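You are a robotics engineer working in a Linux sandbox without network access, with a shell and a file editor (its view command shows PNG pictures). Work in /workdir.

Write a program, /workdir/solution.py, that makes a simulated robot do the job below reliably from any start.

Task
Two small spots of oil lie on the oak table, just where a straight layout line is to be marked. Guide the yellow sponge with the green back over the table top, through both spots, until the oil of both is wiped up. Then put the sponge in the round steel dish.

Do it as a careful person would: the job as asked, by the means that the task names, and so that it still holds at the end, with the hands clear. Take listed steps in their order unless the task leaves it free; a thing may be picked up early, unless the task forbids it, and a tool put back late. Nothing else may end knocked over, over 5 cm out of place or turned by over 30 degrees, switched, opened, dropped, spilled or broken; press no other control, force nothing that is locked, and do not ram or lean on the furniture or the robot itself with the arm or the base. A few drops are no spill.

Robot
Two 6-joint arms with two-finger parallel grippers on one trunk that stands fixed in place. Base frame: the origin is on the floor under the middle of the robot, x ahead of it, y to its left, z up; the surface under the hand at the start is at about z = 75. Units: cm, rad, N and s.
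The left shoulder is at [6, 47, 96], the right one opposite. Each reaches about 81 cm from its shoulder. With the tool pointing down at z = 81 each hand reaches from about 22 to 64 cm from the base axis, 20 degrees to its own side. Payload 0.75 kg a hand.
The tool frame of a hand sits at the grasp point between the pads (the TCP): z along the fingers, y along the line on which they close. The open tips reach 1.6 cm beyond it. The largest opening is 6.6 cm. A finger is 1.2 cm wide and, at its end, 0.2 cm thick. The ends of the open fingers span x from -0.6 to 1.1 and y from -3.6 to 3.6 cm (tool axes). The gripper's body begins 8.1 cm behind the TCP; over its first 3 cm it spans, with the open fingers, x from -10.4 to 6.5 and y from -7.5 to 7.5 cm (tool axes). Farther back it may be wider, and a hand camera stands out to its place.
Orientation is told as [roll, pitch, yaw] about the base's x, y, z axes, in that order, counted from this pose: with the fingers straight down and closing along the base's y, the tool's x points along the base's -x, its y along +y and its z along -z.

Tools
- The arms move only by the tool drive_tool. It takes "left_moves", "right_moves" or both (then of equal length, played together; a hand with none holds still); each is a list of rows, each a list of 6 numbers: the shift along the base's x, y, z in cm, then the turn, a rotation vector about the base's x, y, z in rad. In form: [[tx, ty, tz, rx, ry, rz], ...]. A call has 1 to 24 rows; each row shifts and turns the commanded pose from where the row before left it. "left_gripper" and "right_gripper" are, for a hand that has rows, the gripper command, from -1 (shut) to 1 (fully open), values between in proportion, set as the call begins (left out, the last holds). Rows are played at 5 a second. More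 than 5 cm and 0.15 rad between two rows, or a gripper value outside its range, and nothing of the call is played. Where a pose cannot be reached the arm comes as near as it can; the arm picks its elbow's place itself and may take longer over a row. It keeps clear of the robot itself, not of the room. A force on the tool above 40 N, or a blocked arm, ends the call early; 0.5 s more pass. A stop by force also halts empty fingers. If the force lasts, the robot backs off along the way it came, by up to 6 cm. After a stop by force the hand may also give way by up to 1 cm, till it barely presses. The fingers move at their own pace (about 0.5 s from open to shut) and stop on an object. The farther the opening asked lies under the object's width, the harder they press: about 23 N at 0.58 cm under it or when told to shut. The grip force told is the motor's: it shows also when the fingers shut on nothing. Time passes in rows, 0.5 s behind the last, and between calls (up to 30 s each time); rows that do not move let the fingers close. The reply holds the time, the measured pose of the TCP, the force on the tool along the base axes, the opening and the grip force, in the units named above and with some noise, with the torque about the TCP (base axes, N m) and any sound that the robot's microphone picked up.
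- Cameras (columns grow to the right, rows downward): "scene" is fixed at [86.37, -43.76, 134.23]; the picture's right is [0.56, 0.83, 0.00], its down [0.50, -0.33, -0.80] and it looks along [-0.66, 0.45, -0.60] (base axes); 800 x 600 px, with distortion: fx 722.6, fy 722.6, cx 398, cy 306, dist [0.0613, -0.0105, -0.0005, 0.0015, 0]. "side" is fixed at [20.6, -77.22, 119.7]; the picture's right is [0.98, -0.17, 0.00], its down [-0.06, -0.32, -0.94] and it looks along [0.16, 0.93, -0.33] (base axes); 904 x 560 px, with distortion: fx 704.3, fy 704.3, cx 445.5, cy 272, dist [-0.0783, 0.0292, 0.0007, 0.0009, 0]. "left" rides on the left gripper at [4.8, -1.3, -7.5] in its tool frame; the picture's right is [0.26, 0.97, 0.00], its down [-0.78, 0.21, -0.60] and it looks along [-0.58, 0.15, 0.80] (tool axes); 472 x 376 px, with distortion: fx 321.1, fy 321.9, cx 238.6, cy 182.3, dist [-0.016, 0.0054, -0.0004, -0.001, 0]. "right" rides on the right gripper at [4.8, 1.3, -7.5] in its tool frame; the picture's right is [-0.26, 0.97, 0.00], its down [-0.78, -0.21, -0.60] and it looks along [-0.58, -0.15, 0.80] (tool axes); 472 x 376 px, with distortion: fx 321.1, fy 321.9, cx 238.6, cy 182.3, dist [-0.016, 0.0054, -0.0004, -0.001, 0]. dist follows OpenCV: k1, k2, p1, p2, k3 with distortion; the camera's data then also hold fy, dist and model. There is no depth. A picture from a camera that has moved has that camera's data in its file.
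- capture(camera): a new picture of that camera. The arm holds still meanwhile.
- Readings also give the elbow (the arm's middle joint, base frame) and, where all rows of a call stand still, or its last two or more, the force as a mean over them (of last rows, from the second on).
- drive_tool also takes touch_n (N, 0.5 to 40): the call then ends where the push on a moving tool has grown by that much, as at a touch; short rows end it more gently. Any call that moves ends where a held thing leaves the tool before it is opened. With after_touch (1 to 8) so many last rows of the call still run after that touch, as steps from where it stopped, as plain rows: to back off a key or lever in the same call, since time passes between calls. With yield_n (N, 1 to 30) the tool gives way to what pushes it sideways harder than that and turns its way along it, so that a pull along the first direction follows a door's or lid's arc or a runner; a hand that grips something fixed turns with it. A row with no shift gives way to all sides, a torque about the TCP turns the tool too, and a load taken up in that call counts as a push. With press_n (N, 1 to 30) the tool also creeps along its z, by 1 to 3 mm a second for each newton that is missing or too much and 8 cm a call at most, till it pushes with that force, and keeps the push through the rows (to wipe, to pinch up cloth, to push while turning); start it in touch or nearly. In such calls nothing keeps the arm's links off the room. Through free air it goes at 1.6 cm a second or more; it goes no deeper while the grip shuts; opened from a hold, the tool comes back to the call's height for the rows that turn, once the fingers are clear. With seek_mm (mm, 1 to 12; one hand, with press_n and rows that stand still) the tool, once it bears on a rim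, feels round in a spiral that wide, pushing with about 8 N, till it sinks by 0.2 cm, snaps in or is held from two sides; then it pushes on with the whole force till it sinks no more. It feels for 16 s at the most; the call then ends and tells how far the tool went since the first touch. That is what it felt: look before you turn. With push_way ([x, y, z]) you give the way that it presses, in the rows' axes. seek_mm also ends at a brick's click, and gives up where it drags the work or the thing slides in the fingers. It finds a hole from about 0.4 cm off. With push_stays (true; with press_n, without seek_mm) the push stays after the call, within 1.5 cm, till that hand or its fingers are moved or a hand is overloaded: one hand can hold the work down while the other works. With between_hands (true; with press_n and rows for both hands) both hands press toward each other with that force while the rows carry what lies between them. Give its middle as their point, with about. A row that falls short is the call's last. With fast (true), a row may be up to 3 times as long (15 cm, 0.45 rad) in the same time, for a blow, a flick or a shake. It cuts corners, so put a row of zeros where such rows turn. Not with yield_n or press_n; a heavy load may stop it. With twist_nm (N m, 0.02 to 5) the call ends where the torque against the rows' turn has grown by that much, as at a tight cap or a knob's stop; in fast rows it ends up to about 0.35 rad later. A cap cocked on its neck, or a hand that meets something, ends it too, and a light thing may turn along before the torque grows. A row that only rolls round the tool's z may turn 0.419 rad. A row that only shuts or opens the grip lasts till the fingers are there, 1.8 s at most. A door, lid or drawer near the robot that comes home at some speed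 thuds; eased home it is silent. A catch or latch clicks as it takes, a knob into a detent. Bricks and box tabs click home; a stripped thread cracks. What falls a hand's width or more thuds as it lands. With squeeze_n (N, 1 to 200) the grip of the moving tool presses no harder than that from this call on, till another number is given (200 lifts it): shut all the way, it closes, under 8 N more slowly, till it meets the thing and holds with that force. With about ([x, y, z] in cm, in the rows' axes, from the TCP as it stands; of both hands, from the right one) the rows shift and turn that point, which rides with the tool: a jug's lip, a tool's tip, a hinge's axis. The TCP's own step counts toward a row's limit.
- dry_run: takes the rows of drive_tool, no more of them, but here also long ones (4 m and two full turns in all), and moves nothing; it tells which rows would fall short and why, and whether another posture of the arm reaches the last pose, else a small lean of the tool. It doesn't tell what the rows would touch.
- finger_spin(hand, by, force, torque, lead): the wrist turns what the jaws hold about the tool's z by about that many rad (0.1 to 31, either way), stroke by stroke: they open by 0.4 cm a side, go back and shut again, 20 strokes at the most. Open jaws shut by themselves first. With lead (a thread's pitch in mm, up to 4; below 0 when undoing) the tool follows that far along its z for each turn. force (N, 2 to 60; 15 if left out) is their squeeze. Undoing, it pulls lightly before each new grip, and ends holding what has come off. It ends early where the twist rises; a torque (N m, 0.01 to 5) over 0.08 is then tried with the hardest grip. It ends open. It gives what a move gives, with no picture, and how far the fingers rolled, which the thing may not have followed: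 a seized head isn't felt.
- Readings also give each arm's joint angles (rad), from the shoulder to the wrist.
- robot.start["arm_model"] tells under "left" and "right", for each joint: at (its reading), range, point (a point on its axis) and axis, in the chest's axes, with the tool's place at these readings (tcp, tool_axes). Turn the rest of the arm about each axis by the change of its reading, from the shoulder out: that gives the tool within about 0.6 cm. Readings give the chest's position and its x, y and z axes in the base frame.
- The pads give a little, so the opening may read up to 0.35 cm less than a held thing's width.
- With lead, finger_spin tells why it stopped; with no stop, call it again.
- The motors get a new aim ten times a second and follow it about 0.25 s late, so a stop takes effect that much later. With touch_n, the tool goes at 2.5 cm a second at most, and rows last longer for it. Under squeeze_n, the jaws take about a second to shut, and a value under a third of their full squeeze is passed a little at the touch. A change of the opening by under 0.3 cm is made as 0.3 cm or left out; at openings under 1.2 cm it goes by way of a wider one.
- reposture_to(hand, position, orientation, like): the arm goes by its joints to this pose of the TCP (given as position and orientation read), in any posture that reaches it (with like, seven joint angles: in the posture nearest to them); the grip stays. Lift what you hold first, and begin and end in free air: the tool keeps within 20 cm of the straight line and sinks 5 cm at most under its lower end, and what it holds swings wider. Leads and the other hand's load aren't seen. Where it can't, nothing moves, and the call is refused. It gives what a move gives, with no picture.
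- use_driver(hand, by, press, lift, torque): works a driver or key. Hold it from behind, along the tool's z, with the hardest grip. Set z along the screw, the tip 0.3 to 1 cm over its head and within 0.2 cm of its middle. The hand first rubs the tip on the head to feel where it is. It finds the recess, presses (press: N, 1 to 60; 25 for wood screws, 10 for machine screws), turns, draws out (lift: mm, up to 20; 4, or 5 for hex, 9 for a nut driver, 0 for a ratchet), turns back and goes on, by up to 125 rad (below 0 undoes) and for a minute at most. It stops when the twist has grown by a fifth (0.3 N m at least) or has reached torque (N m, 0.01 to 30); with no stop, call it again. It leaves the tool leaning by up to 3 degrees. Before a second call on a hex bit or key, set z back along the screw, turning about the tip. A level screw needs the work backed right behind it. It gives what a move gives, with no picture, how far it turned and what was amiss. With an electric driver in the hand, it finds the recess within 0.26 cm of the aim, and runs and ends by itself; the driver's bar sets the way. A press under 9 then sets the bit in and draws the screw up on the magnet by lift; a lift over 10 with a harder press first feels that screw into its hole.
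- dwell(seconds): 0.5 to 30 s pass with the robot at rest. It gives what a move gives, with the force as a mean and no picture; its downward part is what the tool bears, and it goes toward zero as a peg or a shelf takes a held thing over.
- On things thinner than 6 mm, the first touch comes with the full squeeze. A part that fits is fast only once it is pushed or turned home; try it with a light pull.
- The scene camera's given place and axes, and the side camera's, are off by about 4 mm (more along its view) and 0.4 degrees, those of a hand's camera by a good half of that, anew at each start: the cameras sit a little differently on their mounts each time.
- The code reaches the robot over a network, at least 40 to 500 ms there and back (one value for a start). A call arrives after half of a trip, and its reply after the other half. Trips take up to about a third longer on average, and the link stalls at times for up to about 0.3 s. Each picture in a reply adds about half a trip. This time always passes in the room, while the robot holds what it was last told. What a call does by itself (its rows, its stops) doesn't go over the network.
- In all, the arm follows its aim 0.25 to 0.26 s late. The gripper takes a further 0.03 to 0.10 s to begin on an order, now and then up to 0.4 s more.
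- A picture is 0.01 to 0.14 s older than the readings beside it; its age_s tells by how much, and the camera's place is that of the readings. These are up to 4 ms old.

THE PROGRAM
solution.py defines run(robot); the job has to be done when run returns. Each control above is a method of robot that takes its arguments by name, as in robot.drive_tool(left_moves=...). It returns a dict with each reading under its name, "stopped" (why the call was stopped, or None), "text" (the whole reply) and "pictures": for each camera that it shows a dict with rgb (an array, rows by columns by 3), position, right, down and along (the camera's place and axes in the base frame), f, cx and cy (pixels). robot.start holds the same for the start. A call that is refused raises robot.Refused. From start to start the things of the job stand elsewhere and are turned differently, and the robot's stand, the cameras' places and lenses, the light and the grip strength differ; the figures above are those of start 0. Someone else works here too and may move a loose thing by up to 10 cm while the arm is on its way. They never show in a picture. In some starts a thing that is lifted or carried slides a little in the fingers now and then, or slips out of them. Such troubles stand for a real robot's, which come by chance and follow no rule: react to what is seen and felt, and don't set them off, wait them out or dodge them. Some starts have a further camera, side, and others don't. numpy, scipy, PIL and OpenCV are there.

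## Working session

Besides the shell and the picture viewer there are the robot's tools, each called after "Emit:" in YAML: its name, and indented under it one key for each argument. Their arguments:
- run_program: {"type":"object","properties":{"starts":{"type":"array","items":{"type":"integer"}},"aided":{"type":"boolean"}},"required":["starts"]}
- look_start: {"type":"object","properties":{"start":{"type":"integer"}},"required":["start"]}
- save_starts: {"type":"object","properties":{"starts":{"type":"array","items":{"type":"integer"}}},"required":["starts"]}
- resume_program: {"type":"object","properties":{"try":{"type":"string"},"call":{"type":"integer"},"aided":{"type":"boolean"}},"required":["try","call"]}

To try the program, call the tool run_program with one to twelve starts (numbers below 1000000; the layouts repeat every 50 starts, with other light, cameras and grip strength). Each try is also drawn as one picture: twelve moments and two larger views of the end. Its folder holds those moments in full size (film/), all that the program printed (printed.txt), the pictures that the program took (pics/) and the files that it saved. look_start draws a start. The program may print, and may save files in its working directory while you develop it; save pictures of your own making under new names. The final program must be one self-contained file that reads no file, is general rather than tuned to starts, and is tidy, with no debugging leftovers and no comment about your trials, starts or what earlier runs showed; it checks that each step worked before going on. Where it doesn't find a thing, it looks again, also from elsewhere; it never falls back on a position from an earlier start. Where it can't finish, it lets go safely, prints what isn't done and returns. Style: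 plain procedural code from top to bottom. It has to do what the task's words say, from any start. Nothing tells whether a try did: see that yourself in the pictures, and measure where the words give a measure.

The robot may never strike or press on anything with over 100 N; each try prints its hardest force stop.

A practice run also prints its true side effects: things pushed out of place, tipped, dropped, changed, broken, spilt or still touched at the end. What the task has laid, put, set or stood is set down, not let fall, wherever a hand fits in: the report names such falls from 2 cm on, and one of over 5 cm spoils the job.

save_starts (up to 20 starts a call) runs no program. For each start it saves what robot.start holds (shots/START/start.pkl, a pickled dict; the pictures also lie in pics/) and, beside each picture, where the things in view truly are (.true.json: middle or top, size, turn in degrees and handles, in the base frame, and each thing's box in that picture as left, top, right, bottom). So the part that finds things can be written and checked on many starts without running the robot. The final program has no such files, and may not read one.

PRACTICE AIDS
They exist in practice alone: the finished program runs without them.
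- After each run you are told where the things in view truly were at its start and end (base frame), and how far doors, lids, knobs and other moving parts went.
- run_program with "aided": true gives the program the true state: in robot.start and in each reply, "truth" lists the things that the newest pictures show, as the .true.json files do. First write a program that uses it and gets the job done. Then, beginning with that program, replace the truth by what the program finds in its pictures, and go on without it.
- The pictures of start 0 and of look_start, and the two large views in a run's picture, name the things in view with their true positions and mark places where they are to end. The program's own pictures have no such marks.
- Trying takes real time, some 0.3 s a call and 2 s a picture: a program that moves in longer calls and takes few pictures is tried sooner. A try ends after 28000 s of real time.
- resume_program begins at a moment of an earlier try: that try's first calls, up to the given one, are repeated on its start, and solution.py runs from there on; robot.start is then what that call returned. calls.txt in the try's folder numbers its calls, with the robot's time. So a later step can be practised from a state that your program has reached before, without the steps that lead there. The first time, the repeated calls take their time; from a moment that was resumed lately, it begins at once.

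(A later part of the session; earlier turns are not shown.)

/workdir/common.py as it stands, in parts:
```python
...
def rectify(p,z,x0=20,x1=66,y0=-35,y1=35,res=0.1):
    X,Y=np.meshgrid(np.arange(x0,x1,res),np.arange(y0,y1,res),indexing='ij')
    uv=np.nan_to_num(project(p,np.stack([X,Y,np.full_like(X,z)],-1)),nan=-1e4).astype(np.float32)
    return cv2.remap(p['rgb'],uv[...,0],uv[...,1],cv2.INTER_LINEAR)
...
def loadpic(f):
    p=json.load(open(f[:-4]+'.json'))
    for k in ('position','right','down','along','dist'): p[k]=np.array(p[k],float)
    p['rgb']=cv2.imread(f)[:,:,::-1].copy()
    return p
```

View /workdir/view/a.png

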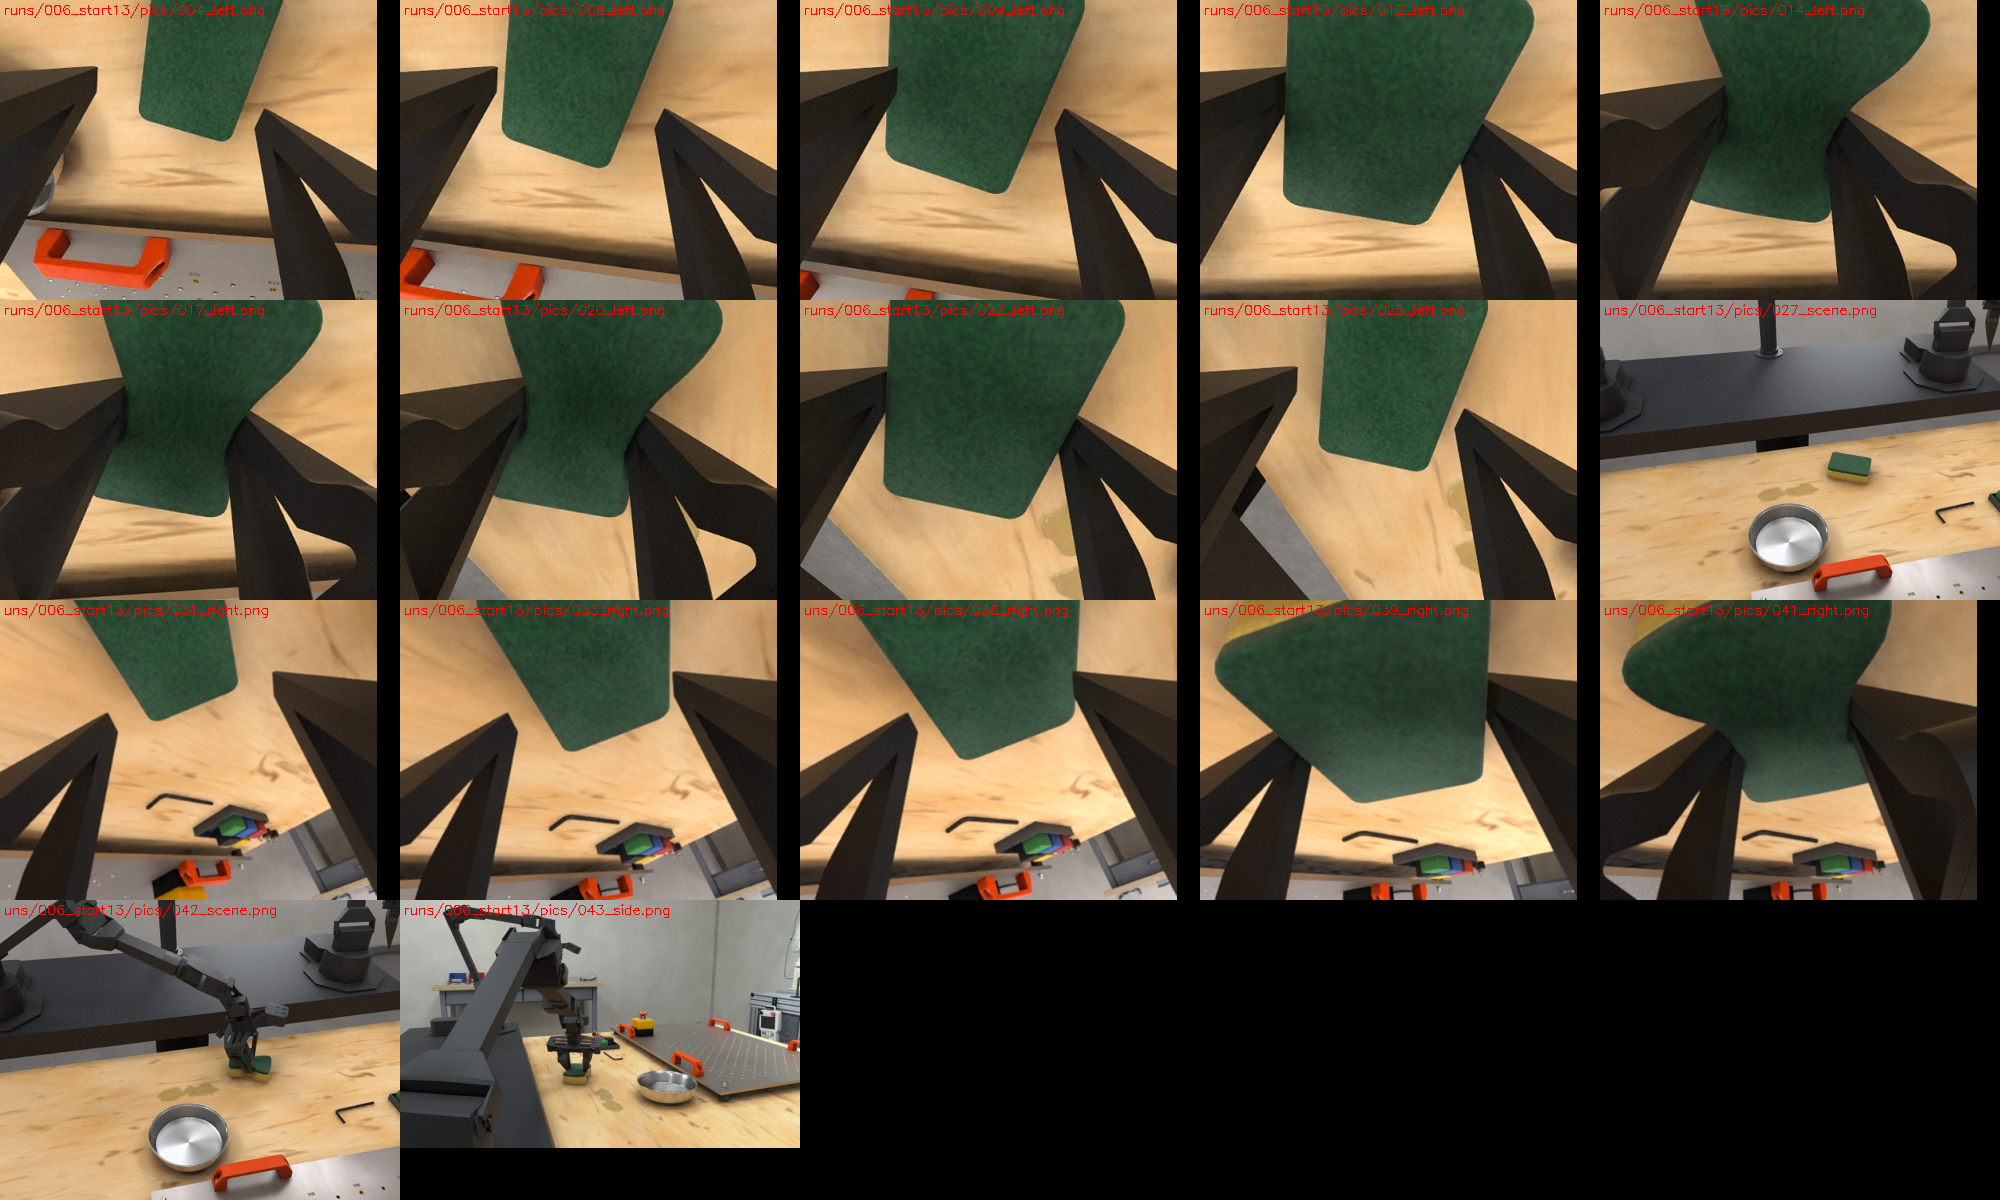

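```bash
cd /workdir && ls && cat lib.py
```

```text
common.py
det.py
explib.py
lib.py
mont.py
pics
runs
shots
solution.py
spfit.py
spfit2.py
start0
tab.py
tipcal.py
view
vis.py
import cv2
import numpy as np
from scipy.ndimage import binary_fill_holes, map_coordinates
from scipy.optimize import least_squares
from scipy.spatial.transform import Rotation

TABLE = 75.0
SPONGE = np.array([9.4, 6.4, 3.2])
DISH_RADIUS, DISH_HEIGHT = 7.5, 4.2
CELL = 0.15
AREA = np.array([16.0, -40.0, 70.0, 40.0])
DOWN = np.diag([-1.0, 1.0, -1.0])
TIP = np.array([0.3, 0.0, 1.6])
UP = np.array([0.0, 0.0, 1.0])
JAW = 3.3
GRIP = 0.1
DEPTH = 1.9
HOOK = 0.19
OTHER = {"left": "right", "right": "left"}

state = {}


def turn(axis, angle):
    return Rotation.from_euler(axis, angle).as_matrix()


def rotvec(R):
    return Rotation.from_matrix(R).as_rotvec()


def wrap(angle, period=2 * np.pi):
    return (angle + period / 2) % period - period / 2


def attitude(yaw, tilt=0.0, roll=0.0):
    return turn("z", yaw) @ turn("x", roll) @ turn("y", -tilt) @ DOWN


def project(pic, points):
    d = np.asarray(points, float) - pic["position"]
    depth = np.maximum(d @ pic["along"], 1e-3)
    x, y = np.clip(d @ pic["right"] / depth, -1.5, 1.5), np.clip(d @ pic["down"] / depth, -1.5, 1.5)
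    k1, k2, p1, p2, k3 = pic.get("dist", np.zeros(5))
    r2 = x * x + y * y
    gain = 1 + r2 * (k1 + r2 * (k2 + r2 * k3))
    u = x * gain + 2 * p1 * x * y + p2 * (r2 + 2 * x * x)
    v = y * gain + p1 * (r2 + 2 * y * y) + 2 * p2 * x * y
    return np.stack([pic["f"] * u + pic["cx"], pic.get("fy", pic["f"]) * v + pic["cy"]], -1)


def rays(pic, pixels):
    K = np.array([[pic["f"], 0, pic["cx"]], [0, pic.get("fy", pic["f"]), pic["cy"]], [0, 0, 1.0]])
    dist = np.asarray(pic.get("dist", np.zeros(5)), float)
    n = cv2.undistortPoints(np.asarray(pixels, float).reshape(-1, 1, 2), K, dist).reshape(-1, 2)
    d = n[:, :1] * pic["right"] + n[:, 1:] * pic["down"] + pic["along"]
    return d / np.linalg.norm(d, axis=1, keepdims=True)


def on_plane(pic, pixels, z):
    d = rays(pic, pixels)
    return pic["position"] + d * (z - pic["position"][2]) / np.minimum(d[:, 2:], -1e-3)


def sample(image, pixels):
    return map_coordinates(image, [pixels[..., 1], pixels[..., 0]], order=1, mode="nearest")


def camera_offset(pic, tcp, R):
    image = cv2.GaussianBlur(np.log(pic["rgb"][..., 0].astype(np.float32) + 40), (0, 0), 0.8)
    finger = np.array([[1.11, 4.0, 0.2], [0.8, 3.5, 1.6], [0.8, 3.3, 1.6],
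                       [-0.19, 3.3, 1.6], [-0.53, 3.37, 0.2], [0.4, 3.5, 0.6]])
    points, normals = [], []
    for corners in (finger, finger * [1, -1, 1]):
        px = project(pic, tcp + corners @ R.T)
        for a, b in ((0, 1), (2, 3), (3, 4)):
            points.extend(np.linspace(corners[a], corners[b], 12)[1:-1])
            n = np.array([px[b, 1] - px[a, 1], px[a, 0] - px[b, 0]])
            normals.extend([-n / np.linalg.norm(n) * np.sign(n @ (px[5] - px[a]))] * 10)
    points, normals, best = np.array(points), 1.5 * np.array(normals), np.zeros(3)
    for span, count in ((0.7, 19), (0.1, 9), (0.03, 7)):
        steps = np.linspace(-span, span, count)
        offsets = best + np.stack(np.meshgrid(steps, steps, steps), -1).reshape(-1, 3)
        px = project(pic, tcp + (points - offsets[:, None]) @ R.T)
        contrast = (sample(image, px + normals) - sample(image, px - normals)).mean(1)
        best = offsets[np.argmax(contrast)]
    return best, contrast.max()


def green_patches(pic):
    red, green, blue = cv2.split(cv2.GaussianBlur(pic["rgb"].astype(np.float32), (0, 0), 0.8))
    mask = ((green > 1.15 * red + 2) & (green > 1.08 * blue + 1)).astype(np.uint8)
    for operation in (cv2.MORPH_CLOSE, cv2.MORPH_OPEN):
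        mask = cv2.morphologyEx(mask, operation, np.ones((3, 3)))
    patches = []
    for contour in cv2.findContours(mask, cv2.RETR_EXTERNAL, cv2.CHAIN_APPROX_NONE)[0]:
        if cv2.contourArea(contour) < 200:
            continue
        outline = contour[:, 0].astype(float)
        along = np.roll(outline, -4, 0) - np.roll(outline, 4, 0)
        normal = along[:, ::-1] * [-1, 1] / (np.linalg.norm(along, axis=1, keepdims=True) + 1e-9)
        profile = sample(red, outline[:, None] + np.arange(-3, 4.1, 0.5)[:, None] * normal[:, None])
        inside, outside = profile[:, :1], profile[:, -1:]
        share = np.clip((profile - inside) / np.maximum(outside - inside, 1), 0, 1)
        edge = outline + normal * (4.25 - 0.5 * share.sum(1, keepdims=True))
        free = (outside > np.maximum(inside + 35, 1.8 * inside))[:, 0]
        free &= np.all((outline > 4) & (outline < np.array(mask.shape[::-1]) - 5), axis=1)
        if free.sum() > 30:
            patches.append((outline, edge[free]))
    return patches


def sponge_axes(q):
    return turn("xy", q[4:]) @ turn("z", q[3])


def outline_gap(q, origin, directions):
    R = sponge_axes(q)
    o, d = (origin - q[:3]) @ R, directions @ R
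    gaps = []
    for z in (-0.1, -0.35, -0.7):
        t = (z - o[2]) / np.minimum(d[:, 2], -1e-3)
        a = np.abs(o[:2] + t[:, None] * d[:, :2]) - (SPONGE[:2] / 2 - 0.8)
        gaps.append((np.linalg.norm(np.maximum(a, 0), axis=1) + np.minimum(a.max(1), 0) - 0.8) / t)
    return np.min(gaps, 0)


def fit_sponge(pic, edge, guess, height_play, lean_play):
    d, weight = rays(pic, edge), np.sqrt(60 / len(edge))

    def residuals(q):
        gaps = outline_gap(q, pic["position"], d) * pic["f"] * weight
        return np.r_[gaps, 0.5 * (q[2] - guess[2]) / height_play, 0.5 * (q[4:] - guess[4:]) / lean_play]

    q = least_squares(residuals, guess, loss="soft_l1", f_scale=0.5, x_scale=[1, 1, 1, 0.2, 0.2, 0.2], max_nfev=60).x
    gaps = np.abs(outline_gap(q, pic["position"], d)) * pic["f"]
    return q, np.percentile(gaps, 90)


def find_sponge(pic):
    best = None
    for outline, edge in green_patches(pic):
        xy = on_plane(pic, outline, TABLE + SPONGE[2])[:, :2].astype(np.float32)
        centre, size, angle = cv2.minAreaRect(xy)
        if 25 < cv2.contourArea(xy) < 110 and np.all((AREA[:2] < centre) & (centre < AREA[2:])):
            guess = np.r_[centre, TABLE + SPONGE[2], np.radians(angle + 90 * (size[1] > size[0])), 0, 0]
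            q, misfit = fit_sponge(pic, edge, guess, 0.01, 0.001)
            if best is None or misfit < best[1]:
                best = q, misfit
    return best


def plan_view(pic, z):
    x, y = np.meshgrid(np.arange(AREA[0], AREA[2], CELL), np.arange(AREA[1], AREA[3], CELL), indexing="ij")
    px = project(pic, np.stack([x, y, np.full_like(x, z)], -1)).astype(np.float32)
    seen = np.all((px > 1) & (px < np.array(pic["rgb"].shape[1::-1]) - 2), axis=-1)
    view = cv2.remap(pic["rgb"], px[..., 0], px[..., 1], cv2.INTER_LINEAR, borderMode=cv2.BORDER_REPLICATE)
    colour = np.log(cv2.GaussianBlur(view.astype(np.float32), (0, 0), 1.0) + 5)
    wood = seen & (colour[..., 0] - colour[..., 2] > 0.25) & (colour[..., 0] > np.log(110))
    if wood.sum() < 500:
        return colour, np.zeros_like(seen)
    return colour - np.median(colour[wood], 0), seen


def disc(radius):
    n = int(radius / CELL)
    return (np.hypot(*np.mgrid[-n:n + 1, -n:n + 1]) <= radius / CELL).astype(np.uint8)


def oil_map(pic):
    colour, seen = plan_view(pic, TABLE)
    red, green, blue = cv2.split(colour.astype(np.float32))
    top = seen & (abs(green - red) < 0.2) & (abs(blue - green + 0.085) < 0.365) & (green > -0.6)
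    local = []
    for value in (blue - green, -green):
        coded = np.where(top, np.clip(value * 200 + 128, 0, 255), 128).astype(np.uint8)
        local.append(value - (cv2.medianBlur(coded, 81).astype(np.float32) - 128) / 200)
    return local[0], local[1], cv2.erode(top.astype(np.uint8), disc(0.3)) > 0


def find_spots(pic):
    blue, dark, top = oil_map(pic)
    oily = top & (dark < 0.35) & ((abs(blue) > 0.075) | (dark > 0.09) & (blue < 0))
    oily = binary_fill_holes(cv2.morphologyEx(oily.astype(np.uint8), cv2.MORPH_CLOSE, disc(0.3)))
    count, labels = cv2.connectedComponents(cv2.morphologyEx(oily.astype(np.uint8), cv2.MORPH_OPEN, disc(0.9)))
    clean = top & (abs(blue) < 0.06) & (dark < 0.08)
    spots = []
    for k in range(1, count):
        blob = (labels == k).astype(np.uint8)
        cells = np.argwhere(blob)
        if 6 < len(cells) * CELL ** 2 < 35 and np.ptp(cells, axis=0).max() * CELL < 8:
            ring = cv2.dilate(blob, disc(1.1)) > cv2.dilate(blob, disc(0.5))
            if clean[ring].mean() > 0.85:
                spots.append(cells * CELL + AREA[:2])
    return sorted(spots, key=len, reverse=True)[:2]


def find_dish(pic):
    colour, seen = plan_view(pic, TABLE + DISH_HEIGHT)
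    red, green, blue = cv2.split(colour.astype(np.float32))
    steel = (np.clip((blue - red - 0.12) / 0.2, 0, 1) * (seen & (green - red < 0.55) & (green > -1.25))).astype(np.float32)
    r = np.hypot(*np.mgrid[-60:61, -60:61]) * CELL
    inner, ring = r < DISH_RADIUS - 0.5, abs(r - DISH_RADIUS - 0.8) < 0.6
    score = cv2.filter2D(steel, -1, inner / inner.sum() - ring / ring.sum(), borderType=cv2.BORDER_CONSTANT)
    centre = np.array(np.unravel_index(np.argmax(score), score.shape)) * CELL
    angles = np.linspace(0, 2 * np.pi, 120, endpoint=False)
    ways, radii = np.c_[np.cos(angles), np.sin(angles)], DISH_RADIUS + np.arange(-1.3, 1.3, 0.1)
    cells = ((centre + radii[:, None] * ways[:, None]) / CELL)[..., ::-1]
    profile = sample(steel, cells)
    good = (profile[:, :3].mean(1) > 0.7) & (profile[:, -4:].mean(1) < 0.2)
    good &= sample(seen.astype(np.float32), cells[:, -1]) > 0.9
    if good.sum() < 50:
        return None
    rim = centre + ways[good] * (radii[0] - 0.05 + 0.1 * profile[good].sum(1, keepdims=True))
    fit = least_squares(lambda c: np.linalg.norm(rim - c, axis=1) - DISH_RADIUS, centre, loss="cauchy", f_scale=0.15)
    return fit.x + AREA[:2] if np.sum(abs(fit.fun) < 0.3) >= 50 else None


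def measured(hand):
    reading = state["reading"]
    return np.array(reading[hand + "_position"], float), turn("xyz", reading[hand + "_orientation"]) @ DOWN


def drive(hand, poses, speed=2.5, rest=2, grip=None, **options):
    position, R = state["aim"][hand]
    rows = []
    for goal, goal_R in poses:
        shift, spin = goal - position, rotvec(goal_R @ R.T)
        count = int(np.ceil(max(1, np.linalg.norm(shift) / speed, np.linalg.norm(spin) / min(0.12, 0.15 * speed))))
        rows += [(np.r_[shift, spin] / count).tolist()] * count
        position, R = goal, goal_R
    rows += [[0.0] * 6] * rest
    if grip is not None:
        options[hand + "_gripper"] = grip
    for k in range(0, len(rows), 24):
        state["reading"] = state["robot"].drive_tool(**{hand + "_moves": rows[k:k + 24]}, **options)
        if state["reading"]["stopped"]:
            print("STOP", state["reading"]["stopped"])
            state["aim"][hand] = measured(hand)
            dbg(hand)
            return False
    state["aim"][hand] = position, R
    dbg(hand)
    return True


def dbg(h):
    r = state["reading"]; p, R = measured(h); a, Ra = state["aim"][h]
    print("  ", h, "t", r["time"], "p", p, "err", p - a, "rerr", np.degrees(rotvec(R @ Ra.T)).round(1), "F", r[h + "_wrist_force"], "w", r[h + "_grip_width"], r[h + "_gripper_force"])


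def picture(camera):
    reply = state["robot"].capture(camera=camera)
    pic = dict(reply["pictures"][camera])
    if "truth" in reply:
        state["truth"] = [t for t in reply["truth"] if t["name"] == "sponge"]
    if camera in OTHER:
        tcp, R = measured(camera)
        if camera not in state["mount"]:
            state["mount"][camera] = camera_offset(pic, tcp, R)[0]
        pic["position"] = pic["position"] + R @ state["mount"][camera]
    return pic


def sight_sponge(hand, guess):
    pic = picture(hand)
    patches = green_patches(pic)
    if not patches:
        return guess, np.inf
    edge = max(patches, key=lambda patch: len(patch[1]))[1]
    q, misfit = fit_sponge(pic, edge, guess, 2.0, 0.07)
    tcp, R = measured(hand)
    tips = (tcp + (TIP + [[0, -JAW, 0], [0, JAW, 0]]) @ R.T - q[:3]) @ sponge_axes(q)
    print("   sight", q[:3], np.degrees(q[3:]).round(1), "misfit %.2f" % misfit, len(edge), "tips", tips[0], tips[1], [(t["centre"], t["top_z"]) for t in state.get("truth", [])])
    return q, misfit


def relative(hand, q, side, targets, tilt):
    """Commanded poses that bring one fingertip to (outward offset, height, roll) at the sponge q."""
    tcp, R = measured(hand)
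    aim, aim_R = state["aim"][hand]
    axes, level = sponge_axes(q), turn("z", q[3])
    tip = TIP + [0, side * JAW, 0]
    now = (tcp + R @ tip - q[:3]) @ axes
    poses = []
    for gap, height, roll in targets:
        goal_R = axes @ attitude(0, tilt, -side * roll)
        shift = level @ ([0.9 * np.tan(tilt), side * (SPONGE[1] / 2 + gap), height] - now)
        poses.append((aim + shift + (R - goal_R) @ tip, goal_R @ R.T @ aim_R))
    return poses


def shoulder(hand):
    return np.array(state["robot"].start["arm_model"][hand]["point"][1]) + state["reading"]["chest position"]


def grasp(hand, centre, yaw, tilt):
    side = 1 if (shoulder(hand)[:2] - centre) @ [-np.sin(yaw), np.cos(yaw)] > 0 else -1
    R = attitude(yaw, tilt, -side * HOOK)
    above = np.r_[centre, TABLE + SPONGE[2] + 5] - R @ TIP
    drive(hand, [(above + 4 * UP, R), (above, R)], grip=1)
    q, misfit = sight_sponge(hand, np.r_[centre, TABLE + SPONGE[2], yaw, 0, 0])
    drive(hand, relative(hand, q, side, [(1.1, 1.5, HOOK)], tilt), speed=0.8)
    q, misfit = sight_sponge(hand, q)
    drive(hand, relative(hand, q, side, [(0.5, -0.5, HOOK)], tilt), speed=0.4)
    q, misfit = sight_sponge(hand, q)
    drive(hand, relative(hand, q, side, [(-0.3, -0.7, HOOK), (-0.55, -0.9, 0.03), (-0.65, -DEPTH, 0)], tilt), speed=0.2)
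    q, misfit = sight_sponge(hand, q)
    return q, misfit


def begin(robot):
    state.update(robot=robot, reading=robot.start, mount={})
    state["aim"] = {hand: measured(hand) for hand in OTHER}
    np.set_printoptions(precision=2, suppress=True, linewidth=200)
```

```bash
cd /workdir && diff lib.py solution.py; cat common.py; ls runs runs/006_start13 runs/006_start13/pics; cat runs/006_start13/calls.txt | cut -c1-150
```

```text
315a316,342
> 
> 
> def run(robot):
>     begin(robot)
>     pic = robot.start["pictures"]["scene"]
>     q, m = find_sponge(pic); spots = find_spots(pic); dish = find_dish(pic)
>     c = sorted([s.mean(0) for s in spots], key=lambda c: c[1])
>     print(q, m, c, dish)
>     drive("right", [(np.array([30, -44, 102.]), attitude(0))], speed=4)
>     h = "left"
>     yaw = wrap(q[3] + 1.2, np.pi) - 1.2
>     q, misfit = grasp(h, q[:2], yaw, 0)
>     drive(h, [], grip=GRIP, rest=4); picture(h); print(state["truth"])
>     p, R = state["aim"][h]
>     place = np.r_[c[1] + [-3, 10.5], p[2]]
>     R2 = turn("z", np.radians(-120) - yaw) @ R
>     drive(h, [(p + 4.5 * UP, R)], speed=1); picture(h); print(state["truth"])
>     drive(h, [(place + 4.5 * UP, R2), (place, R2)], speed=1.5); picture(h); print(state["truth"])
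>     drive(h, [], grip=1, rest=4); sight_sponge(h, np.r_[place[:2], 78.2, np.radians(-120), 0, 0])
>     drive(h, [(place + 6 * UP, R2)], speed=0.5); sight_sponge(h, np.r_[place[:2], 78.2, np.radians(-120), 0, 0])
>     drive(h, [(place + 16 * UP, R2), (np.array([30, 44, 102.]), attitude(-0.5))], speed=4)
>     q0, m = find_sponge(picture("scene")); print(q0, m, state["truth"])
>     h = "right"; tilt = 0.35
>     yaw = wrap(q0[3] - 1.0, np.pi) + 1.0
>     drive(h, [(np.r_[q0[:2], 92], attitude(yaw, tilt))], speed=4)
>     q, misfit = grasp(h, q0[:2], yaw, tilt)
>     drive(h, [], grip=GRIP, rest=4); picture(h); picture("scene"); picture("side"); print(state["truth"])
import pickle,json,glob,os,numpy as np,cv2
def load(i): return pickle.load(open(f'shots/{i}/start.pkl','rb'))
def truth(i):
    th={}
    for f in glob.glob(f'shots/{i}/pics/*.true.json'):
        for t in json.load(open(f))['things']: th[t['name']]=t
    return th
def project(p,P):
    P=np.asarray(P,float)-p['position']
    x=P@p['right'];y=P@p['down'];z=P@p['along']
    z=np.where(z>1e-3,z,np.nan)
    x=x/z;y=y/z
    k1,k2,p1,p2,k3=p.get('dist',np.zeros(5))
    r2=x*x+y*y; g=1+r2*(k1+r2*(k2+r2*k3))
    xd=x*g+2*p1*x*y+p2*(r2+2*x*x); yd=y*g+p1*(r2+2*y*y)+2*p2*x*y
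    return np.stack([p['f']*xd+p['cx'],p.get('fy',p['f'])*yd+p['cy']],-1)
def rectify(p,z,x0=20,x1=66,y0=-35,y1=35,res=0.1):
    X,Y=np.meshgrid(np.arange(x0,x1,res),np.arange(y0,y1,res),indexing='ij')
    uv=np.nan_to_num(project(p,np.stack([X,Y,np.full_like(X,z)],-1)),nan=-1e4).astype(np.float32)
    return cv2.remap(p['rgb'],uv[...,0],uv[...,1],cv2.INTER_LINEAR)
from scipy.spatial.transform import Rotation as Rot
R0=np.diag([-1.,1,-1])
np.set_printoptions(precision=3,suppress=True,linewidth=200)
def pose(r,h): return np.array(r[h+'_position']), Rot.from_euler('xyz',r[h+'_orientation']).as_matrix()@R0
def rays(p,uv):
    K=np.array([[p['f'],0,p['cx']],[0,p.get('fy',p['f']),p['cy']],[0,0,1.]])
    n=cv2.undistortPoints(np.asarray(uv,float).reshape(-1,1,2),K,np.asarray(p['dist'],float)).reshape(-1,2)
    d=n[:,:1]*p['right']+n[:,1:]*p['down']+p['along']
    return d/np.linalg.norm(d,axis=1,keepdims=True)
def loadpic(f):
    p=json.load(open(f[:-4]+'.json'))
    for k in ('position','right','down','along','dist'): p[k]=np.array(p[k],float)
    p['rgb']=cv2.imread(f)[:,:,::-1].copy()
    return p
runs:
003_start0
004_start0
004_start9
005_start0
005_start9
006_start0
006_start13
006_start9

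runs/006_start13:
calls.txt
film
film.png
pics
printed.txt
solution.py

runs/006_start13/pics:
000_left.json
000_left.png
000_right.json
000_right.png
000_scene.json
000_scene.png
000_side.json
000_side.png
004_left.json
004_left.png
006_left.json
006_left.png
009_left.json
009_left.png
012_left.json
012_left.png
014_left.json
014_left.png
017_left.json
017_left.png
020_left.json
020_left.png
022_left.json
022_left.png
025_left.json
025_left.png
027_scene.json
027_scene.png
031_right.json
031_right.png
033_right.json
033_right.png
036_right.json
036_right.png
039_right.json
039_right.png
041_right.json
041_right.png
042_scene.json
042_scene.png
043_side.json
043_side.png
1 2.7 s drive_tool
2 5.9 s drive_tool
3 6.2 s capture
4 8.7 s drive_tool
5 9.0 s capture
6 11.6 s drive_tool
7 11.9 s capture
8 16.9 s drive_tool
9 17.2 s capture
10 19.2 s drive_tool
11 19.6 s capture
12 22.0 s drive_tool
13 22.3 s capture
14 27.2 s drive_tool
15 27.6 s capture
16 29.5 s drive_tool
17 29.8 s capture
18 33.7 s drive_tool
19 34.0 s capture
20 38.6 s drive_tool
21 38.9 s capture
22 43.1 s drive_tool
23 45.2 s drive_tool
24 45.5 s capture
25 47.8 s drive_tool
26 48.1 s capture
27 50.3 s drive_tool
28 50.6 s capture
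29 55.8 s drive_tool
30 56.1 s capture
31 58.1 s drive_tool
32 58.5 s capture
33 59.1 s capture
34 59.5 s capture
```

```bash
cd /workdir && cat > tmp1.py <<'E'
from common import *
ims=[]
for f in ['000_scene','027_scene','042_scene']:
    p=loadpic(f'runs/006_start13/pics/{f}.png')
    ims.append(rectify(p,75,x0=22,x1=62,y0=-25,y1=25,res=0.08))
cv2.imwrite('view/a.png',np.hstack(ims)[:,:,::-1])
E
python3 tmp1.py; cat runs/006_start13/printed.txt | cut -c1-220
```

```text
[44.76 12.02 78.2   2.81 -0.   -0.  ] 0.40659763711778446 [array([35.9 , -9.02]), array([35.85, -1.11])] [50.71 -7.56]
   right t 2.7 p [ 30.1  -43.93 102.25] err [0.1  0.07 0.25] rerr [ 0.6  0.6 -0. ] F [10.7, 1.9, 6.0] w 6.59 0.0
   left t 5.9 p [45.04 12.25 85.26] err [-0.1   0.04  0.49] rerr [-0.7 -0.2  0.1] F [4.7, -3.4, 5.7] w 6.59 0.2
   sight [44.71 11.86 78.48] [-16.6  -1.2   0.4] misfit 0.17 416 tips [-0.24 -3.2   5.8 ] [0.04 3.29 4.62] [([44.8, 12.2, 76.6], 78.2)]
   left t 8.7 p [45.33 13.18 82.09] err [-0.2  -0.    0.41] rerr [-0.7 -0.3  0. ] F [5.0, -3.9, 6.2] w 6.59 0.0
   sight [44.81 11.9  78.49] [-16.5  -1.2   0.3] misfit 0.19 490 tips [-0.17 -2.25  2.68] [-0.16  4.23  1.44] [([44.8, 12.2, 76.6], 78.2)]
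   left t 11.6 p [45.28 13.   80.06] err [-0.26  0.37  0.32] rerr [-0.5  0.1  0.3] F [-6.6, 5.6, 4.5] w 6.59 0.1
   sight [44.8  11.93 78.47] [-16.5  -1.1   0.3] misfit 0.22 504 tips [-0.14 -2.42  0.67] [-0.17  4.06 -0.58] [([44.8, 12.2, 76.6], 78.2)]
   left t 16.9 p [44.75 11.28 77.98] err [-0.39  0.51  0.15] rerr [-0.6  0.4 -0.1] F [-16.5, 15.9, 4.1] w 6.59 0.0
   sight [44.59 11.41 78.39] [-16.9  -1.3  -0.1] misfit 0.28 581 tips [-0.13 -3.37 -2.01] [-0.14  3.23 -2.02] [([44.7, 11.7, 76.6], 78.2)]
   left t 19.2 p [44.84 11.19 78.04] err [-0.3   0.42  0.21] rerr [-0.7  0.3 -0.1] F [-4.8, 4.2, 5.0] w 3.78 7.2
[{'name': 'sponge', 'centre': [44.7, 11.6, 76.7], 'corners': [[49.8, 13.1, 75.4], [41.8, 16.0, 75.4], [39.7, 10.1, 75.4], [47.7, 7.2, 75.4]], 'top_z': 78.3}]
   left t 22.0 p [44.34 11.67 80.07] err [-0.8   0.9  -2.26] rerr [ 1.1  2.2 -0.1] F [-2.2, 3.0, -8.8] w 3.74 7.2
[{'name': 'sponge', 'centre': [44.2, 12.0, 78.4], 'corners': [[49.2, 13.6, 77.0], [41.3, 16.5, 77.4], [39.1, 10.5, 77.3], [47.4, 7.8, 79.5]], 'top_z': 80.3}]
   left t 27.2 p [32.89  9.55 78.57] err [0.04 0.16 0.74] rerr [0.1 1.5 0.2] F [0.9, -1.2, 6.4] w 3.74 6.7
[{'name': 'sponge', 'centre': [33.1, 10.1, 76.8], 'corners': [[38.0, 12.2, 75.5], [32.5, 15.4, 75.7], [28.2, 8.2, 75.7], [33.5, 4.8, 78.0]], 'top_z': 78.7}]
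   left t 29.5 p [32.85  9.55 78.44] err [0.   0.16 0.61] rerr [-0.   1.4  0.2] F [4.1, -4.3, 4.6] w 6.59 0.0
   sight [32.83  9.76 78.43] [-118.    -1.1    0.2] misfit 0.26 565 tips [-0.1  -3.24 -1.47] [-0.16  3.35 -1.72] [([33.1, 10.1, 76.6], 78.2)]
   left t 33.7 p [32.29 10.29 82.26] err [-0.56  0.9  -1.57] rerr [2.  2.9 0.1] F [-2.2, 2.9, -9.9] w 6.59 0.0
   sight [32.33 10.16 78.44] [-115.    -0.8    0.1] misfit 0.15 513 tips [-0.53 -3.47  2.49] [-0.24  3.11  1.97] [([32.5, 10.6, 76.6], 78.2)]
   left t 38.6 p [ 30.17  44.04 102.28] err [0.17 0.04 0.28] rerr [-1.1  0.6 -0.2] F [13.8, -3.2, 3.5] w 6.59 0.0
[32.57 10.44 78.2   1.09 -0.   -0.  ] 0.3488241944002235 [{'name': 'sponge', 'centre': [32.5, 10.6, 76.6], 'corners': [[37.3, 13.2, 77.9], [32.0, 16.0, 77.9], [27.8, 8.0, 75.3], [33.1, 5.2, 76.7]], 'top_z': 78.2}]
   right t 43.1 p [32.55 10.16 91.89] err [-0.02 -0.28 -0.11] rerr [-0.   0.7 -0. ] F [-12.7, -28.0, -4.4] w 6.59 0.1
   right t 45.2 p [32.53  9.96 85.23] err [-0.19 -0.1   0.45] rerr [0.4 0.3 0.2] F [2.5, 5.0, 5.6] w 6.59 0.0
   sight [32.46 11.27 78.69] [63.7  1.8 -0.7] misfit 0.17 351 tips [-0.78 -3.55  4.36] [-0.61  2.92  5.64] [([32.5, 10.6, 76.6], 78.2)]
   right t 47.8 p [33.39 10.13 81.75] err [-0.42 -0.49 -0.14] rerr [-0.4  0.8  0.3] F [-12.3, -20.2, 3.9] w 6.59 0.0
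   sight [32.45 11.11 78.65] [63.6  2.  -0.9] misfit 0.26 441 tips [-0.12 -4.2   0.9 ] [-0.11  2.28  2.17] [([32.5, 10.6, 76.6], 78.2)]
   right t 50.3 p [33.54 10.88 80.65] err [-0.   -0.33  0.17] rerr [0.3 0.5 0.1] F [0.1, -0.4, 4.7] w 6.59 0.1
   sight [32.49 11.11 78.64] [63.6  1.9 -0.9] misfit 0.29 431 tips [ 0.62 -3.98 -0.2 ] [0.62 2.5  1.05] [([32.5, 10.6, 76.6], 78.2)]
   right t 55.8 p [31.74 11.25 78.17] err [-0.08 -0.53 -0.02] rerr [-0.1  0.8  0.1] F [-2.6, -6.3, 3.4] w 6.59 0.1
   sight [31.82 11.27 78.66] [65.5  1.9 -0.6] misfit 0.85 467 tips [ 0.08 -3.26 -2.08] [ 0.3   3.34 -2.11] [([32.1, 10.8, 76.6], 78.2)]
   right t 58.1 p [31.7  11.3  78.18] err [-0.12 -0.48 -0.01] rerr [-0.1  0.5  0. ] F [-9.7, -22.1, 4.8] w 3.78 7.6
[{'name': 'sponge', 'centre': [32.1, 10.9, 76.7], 'corners': [[36.8, 13.3, 75.4], [31.2, 16.1, 75.4], [27.3, 8.4, 75.3], [33.0, 5.7, 75.4]], 'top_z': 78.3}]
```

View /workdir/view/a.png

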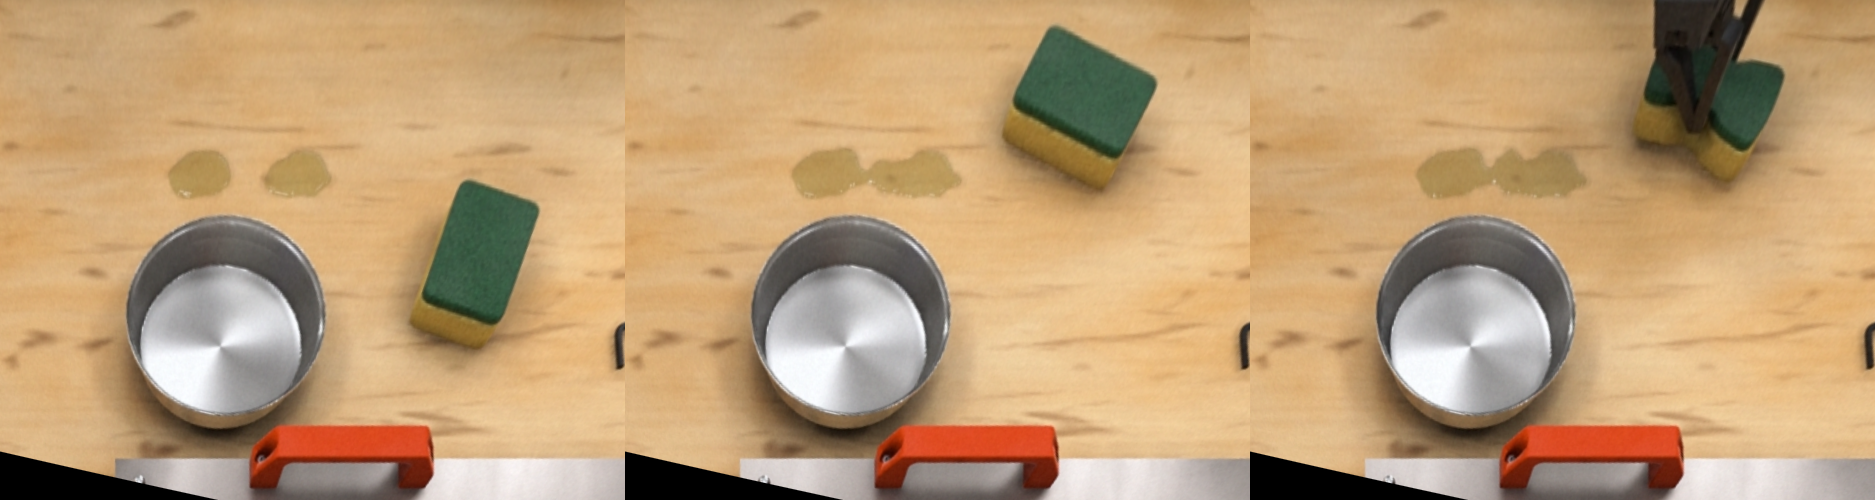

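```bash
cd /workdir && ls runs/*/pics/*scene.png; ls runs/006_start13/film; cat > tmp1.py <<'E'
from common import *
rows=[]
for r in ['006_start0','006_start9','006_start13']:
    fs=sorted(glob.glob(f'runs/{r}/pics/*scene.png'))
    ims=[rectify(loadpic(f),75,x0=24,x1=48,y0=-25,y1=10,res=0.06) for f in fs][:3]
    while len(ims)<3: ims.append(ims[0]*0)
    rows.append(np.hstack(ims))
cv2.imwrite('view/a.png',np.vstack(rows)[:,:,::-1])
E
python3 tmp1.py
```

```text
runs/003_start0/pics/000_scene.png
runs/004_start0/pics/000_scene.png
runs/004_start0/pics/023_scene.png
runs/004_start0/pics/026_scene.png
runs/004_start0/pics/030_scene.png
runs/004_start0/pics/043_scene.png
runs/004_start0/pics/047_scene.png
runs/004_start9/pics/000_scene.png
runs/004_start9/pics/022_scene.png
runs/004_start9/pics/025_scene.png
runs/004_start9/pics/029_scene.png
runs/004_start9/pics/041_scene.png
runs/004_start9/pics/045_scene.png
runs/005_start0/pics/000_scene.png
runs/005_start9/pics/000_scene.png
runs/006_start0/pics/000_scene.png
runs/006_start0/pics/026_scene.png
runs/006_start0/pics/041_scene.png
runs/006_start13/pics/000_scene.png
runs/006_start13/pics/027_scene.png
runs/006_start13/pics/042_scene.png
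runs/006_start9/pics/000_scene.png
runs/006_start9/pics/026_scene.png
runs/006_start9/pics/041_scene.png
00_0s.png
01_6s.png
02_12s.png
03_17s.png
04_22s.png
05_27s.png
06_39s.png
07_45s.png
08_50s.png
09_56s.png
10_59s.png
11_60s.png
```

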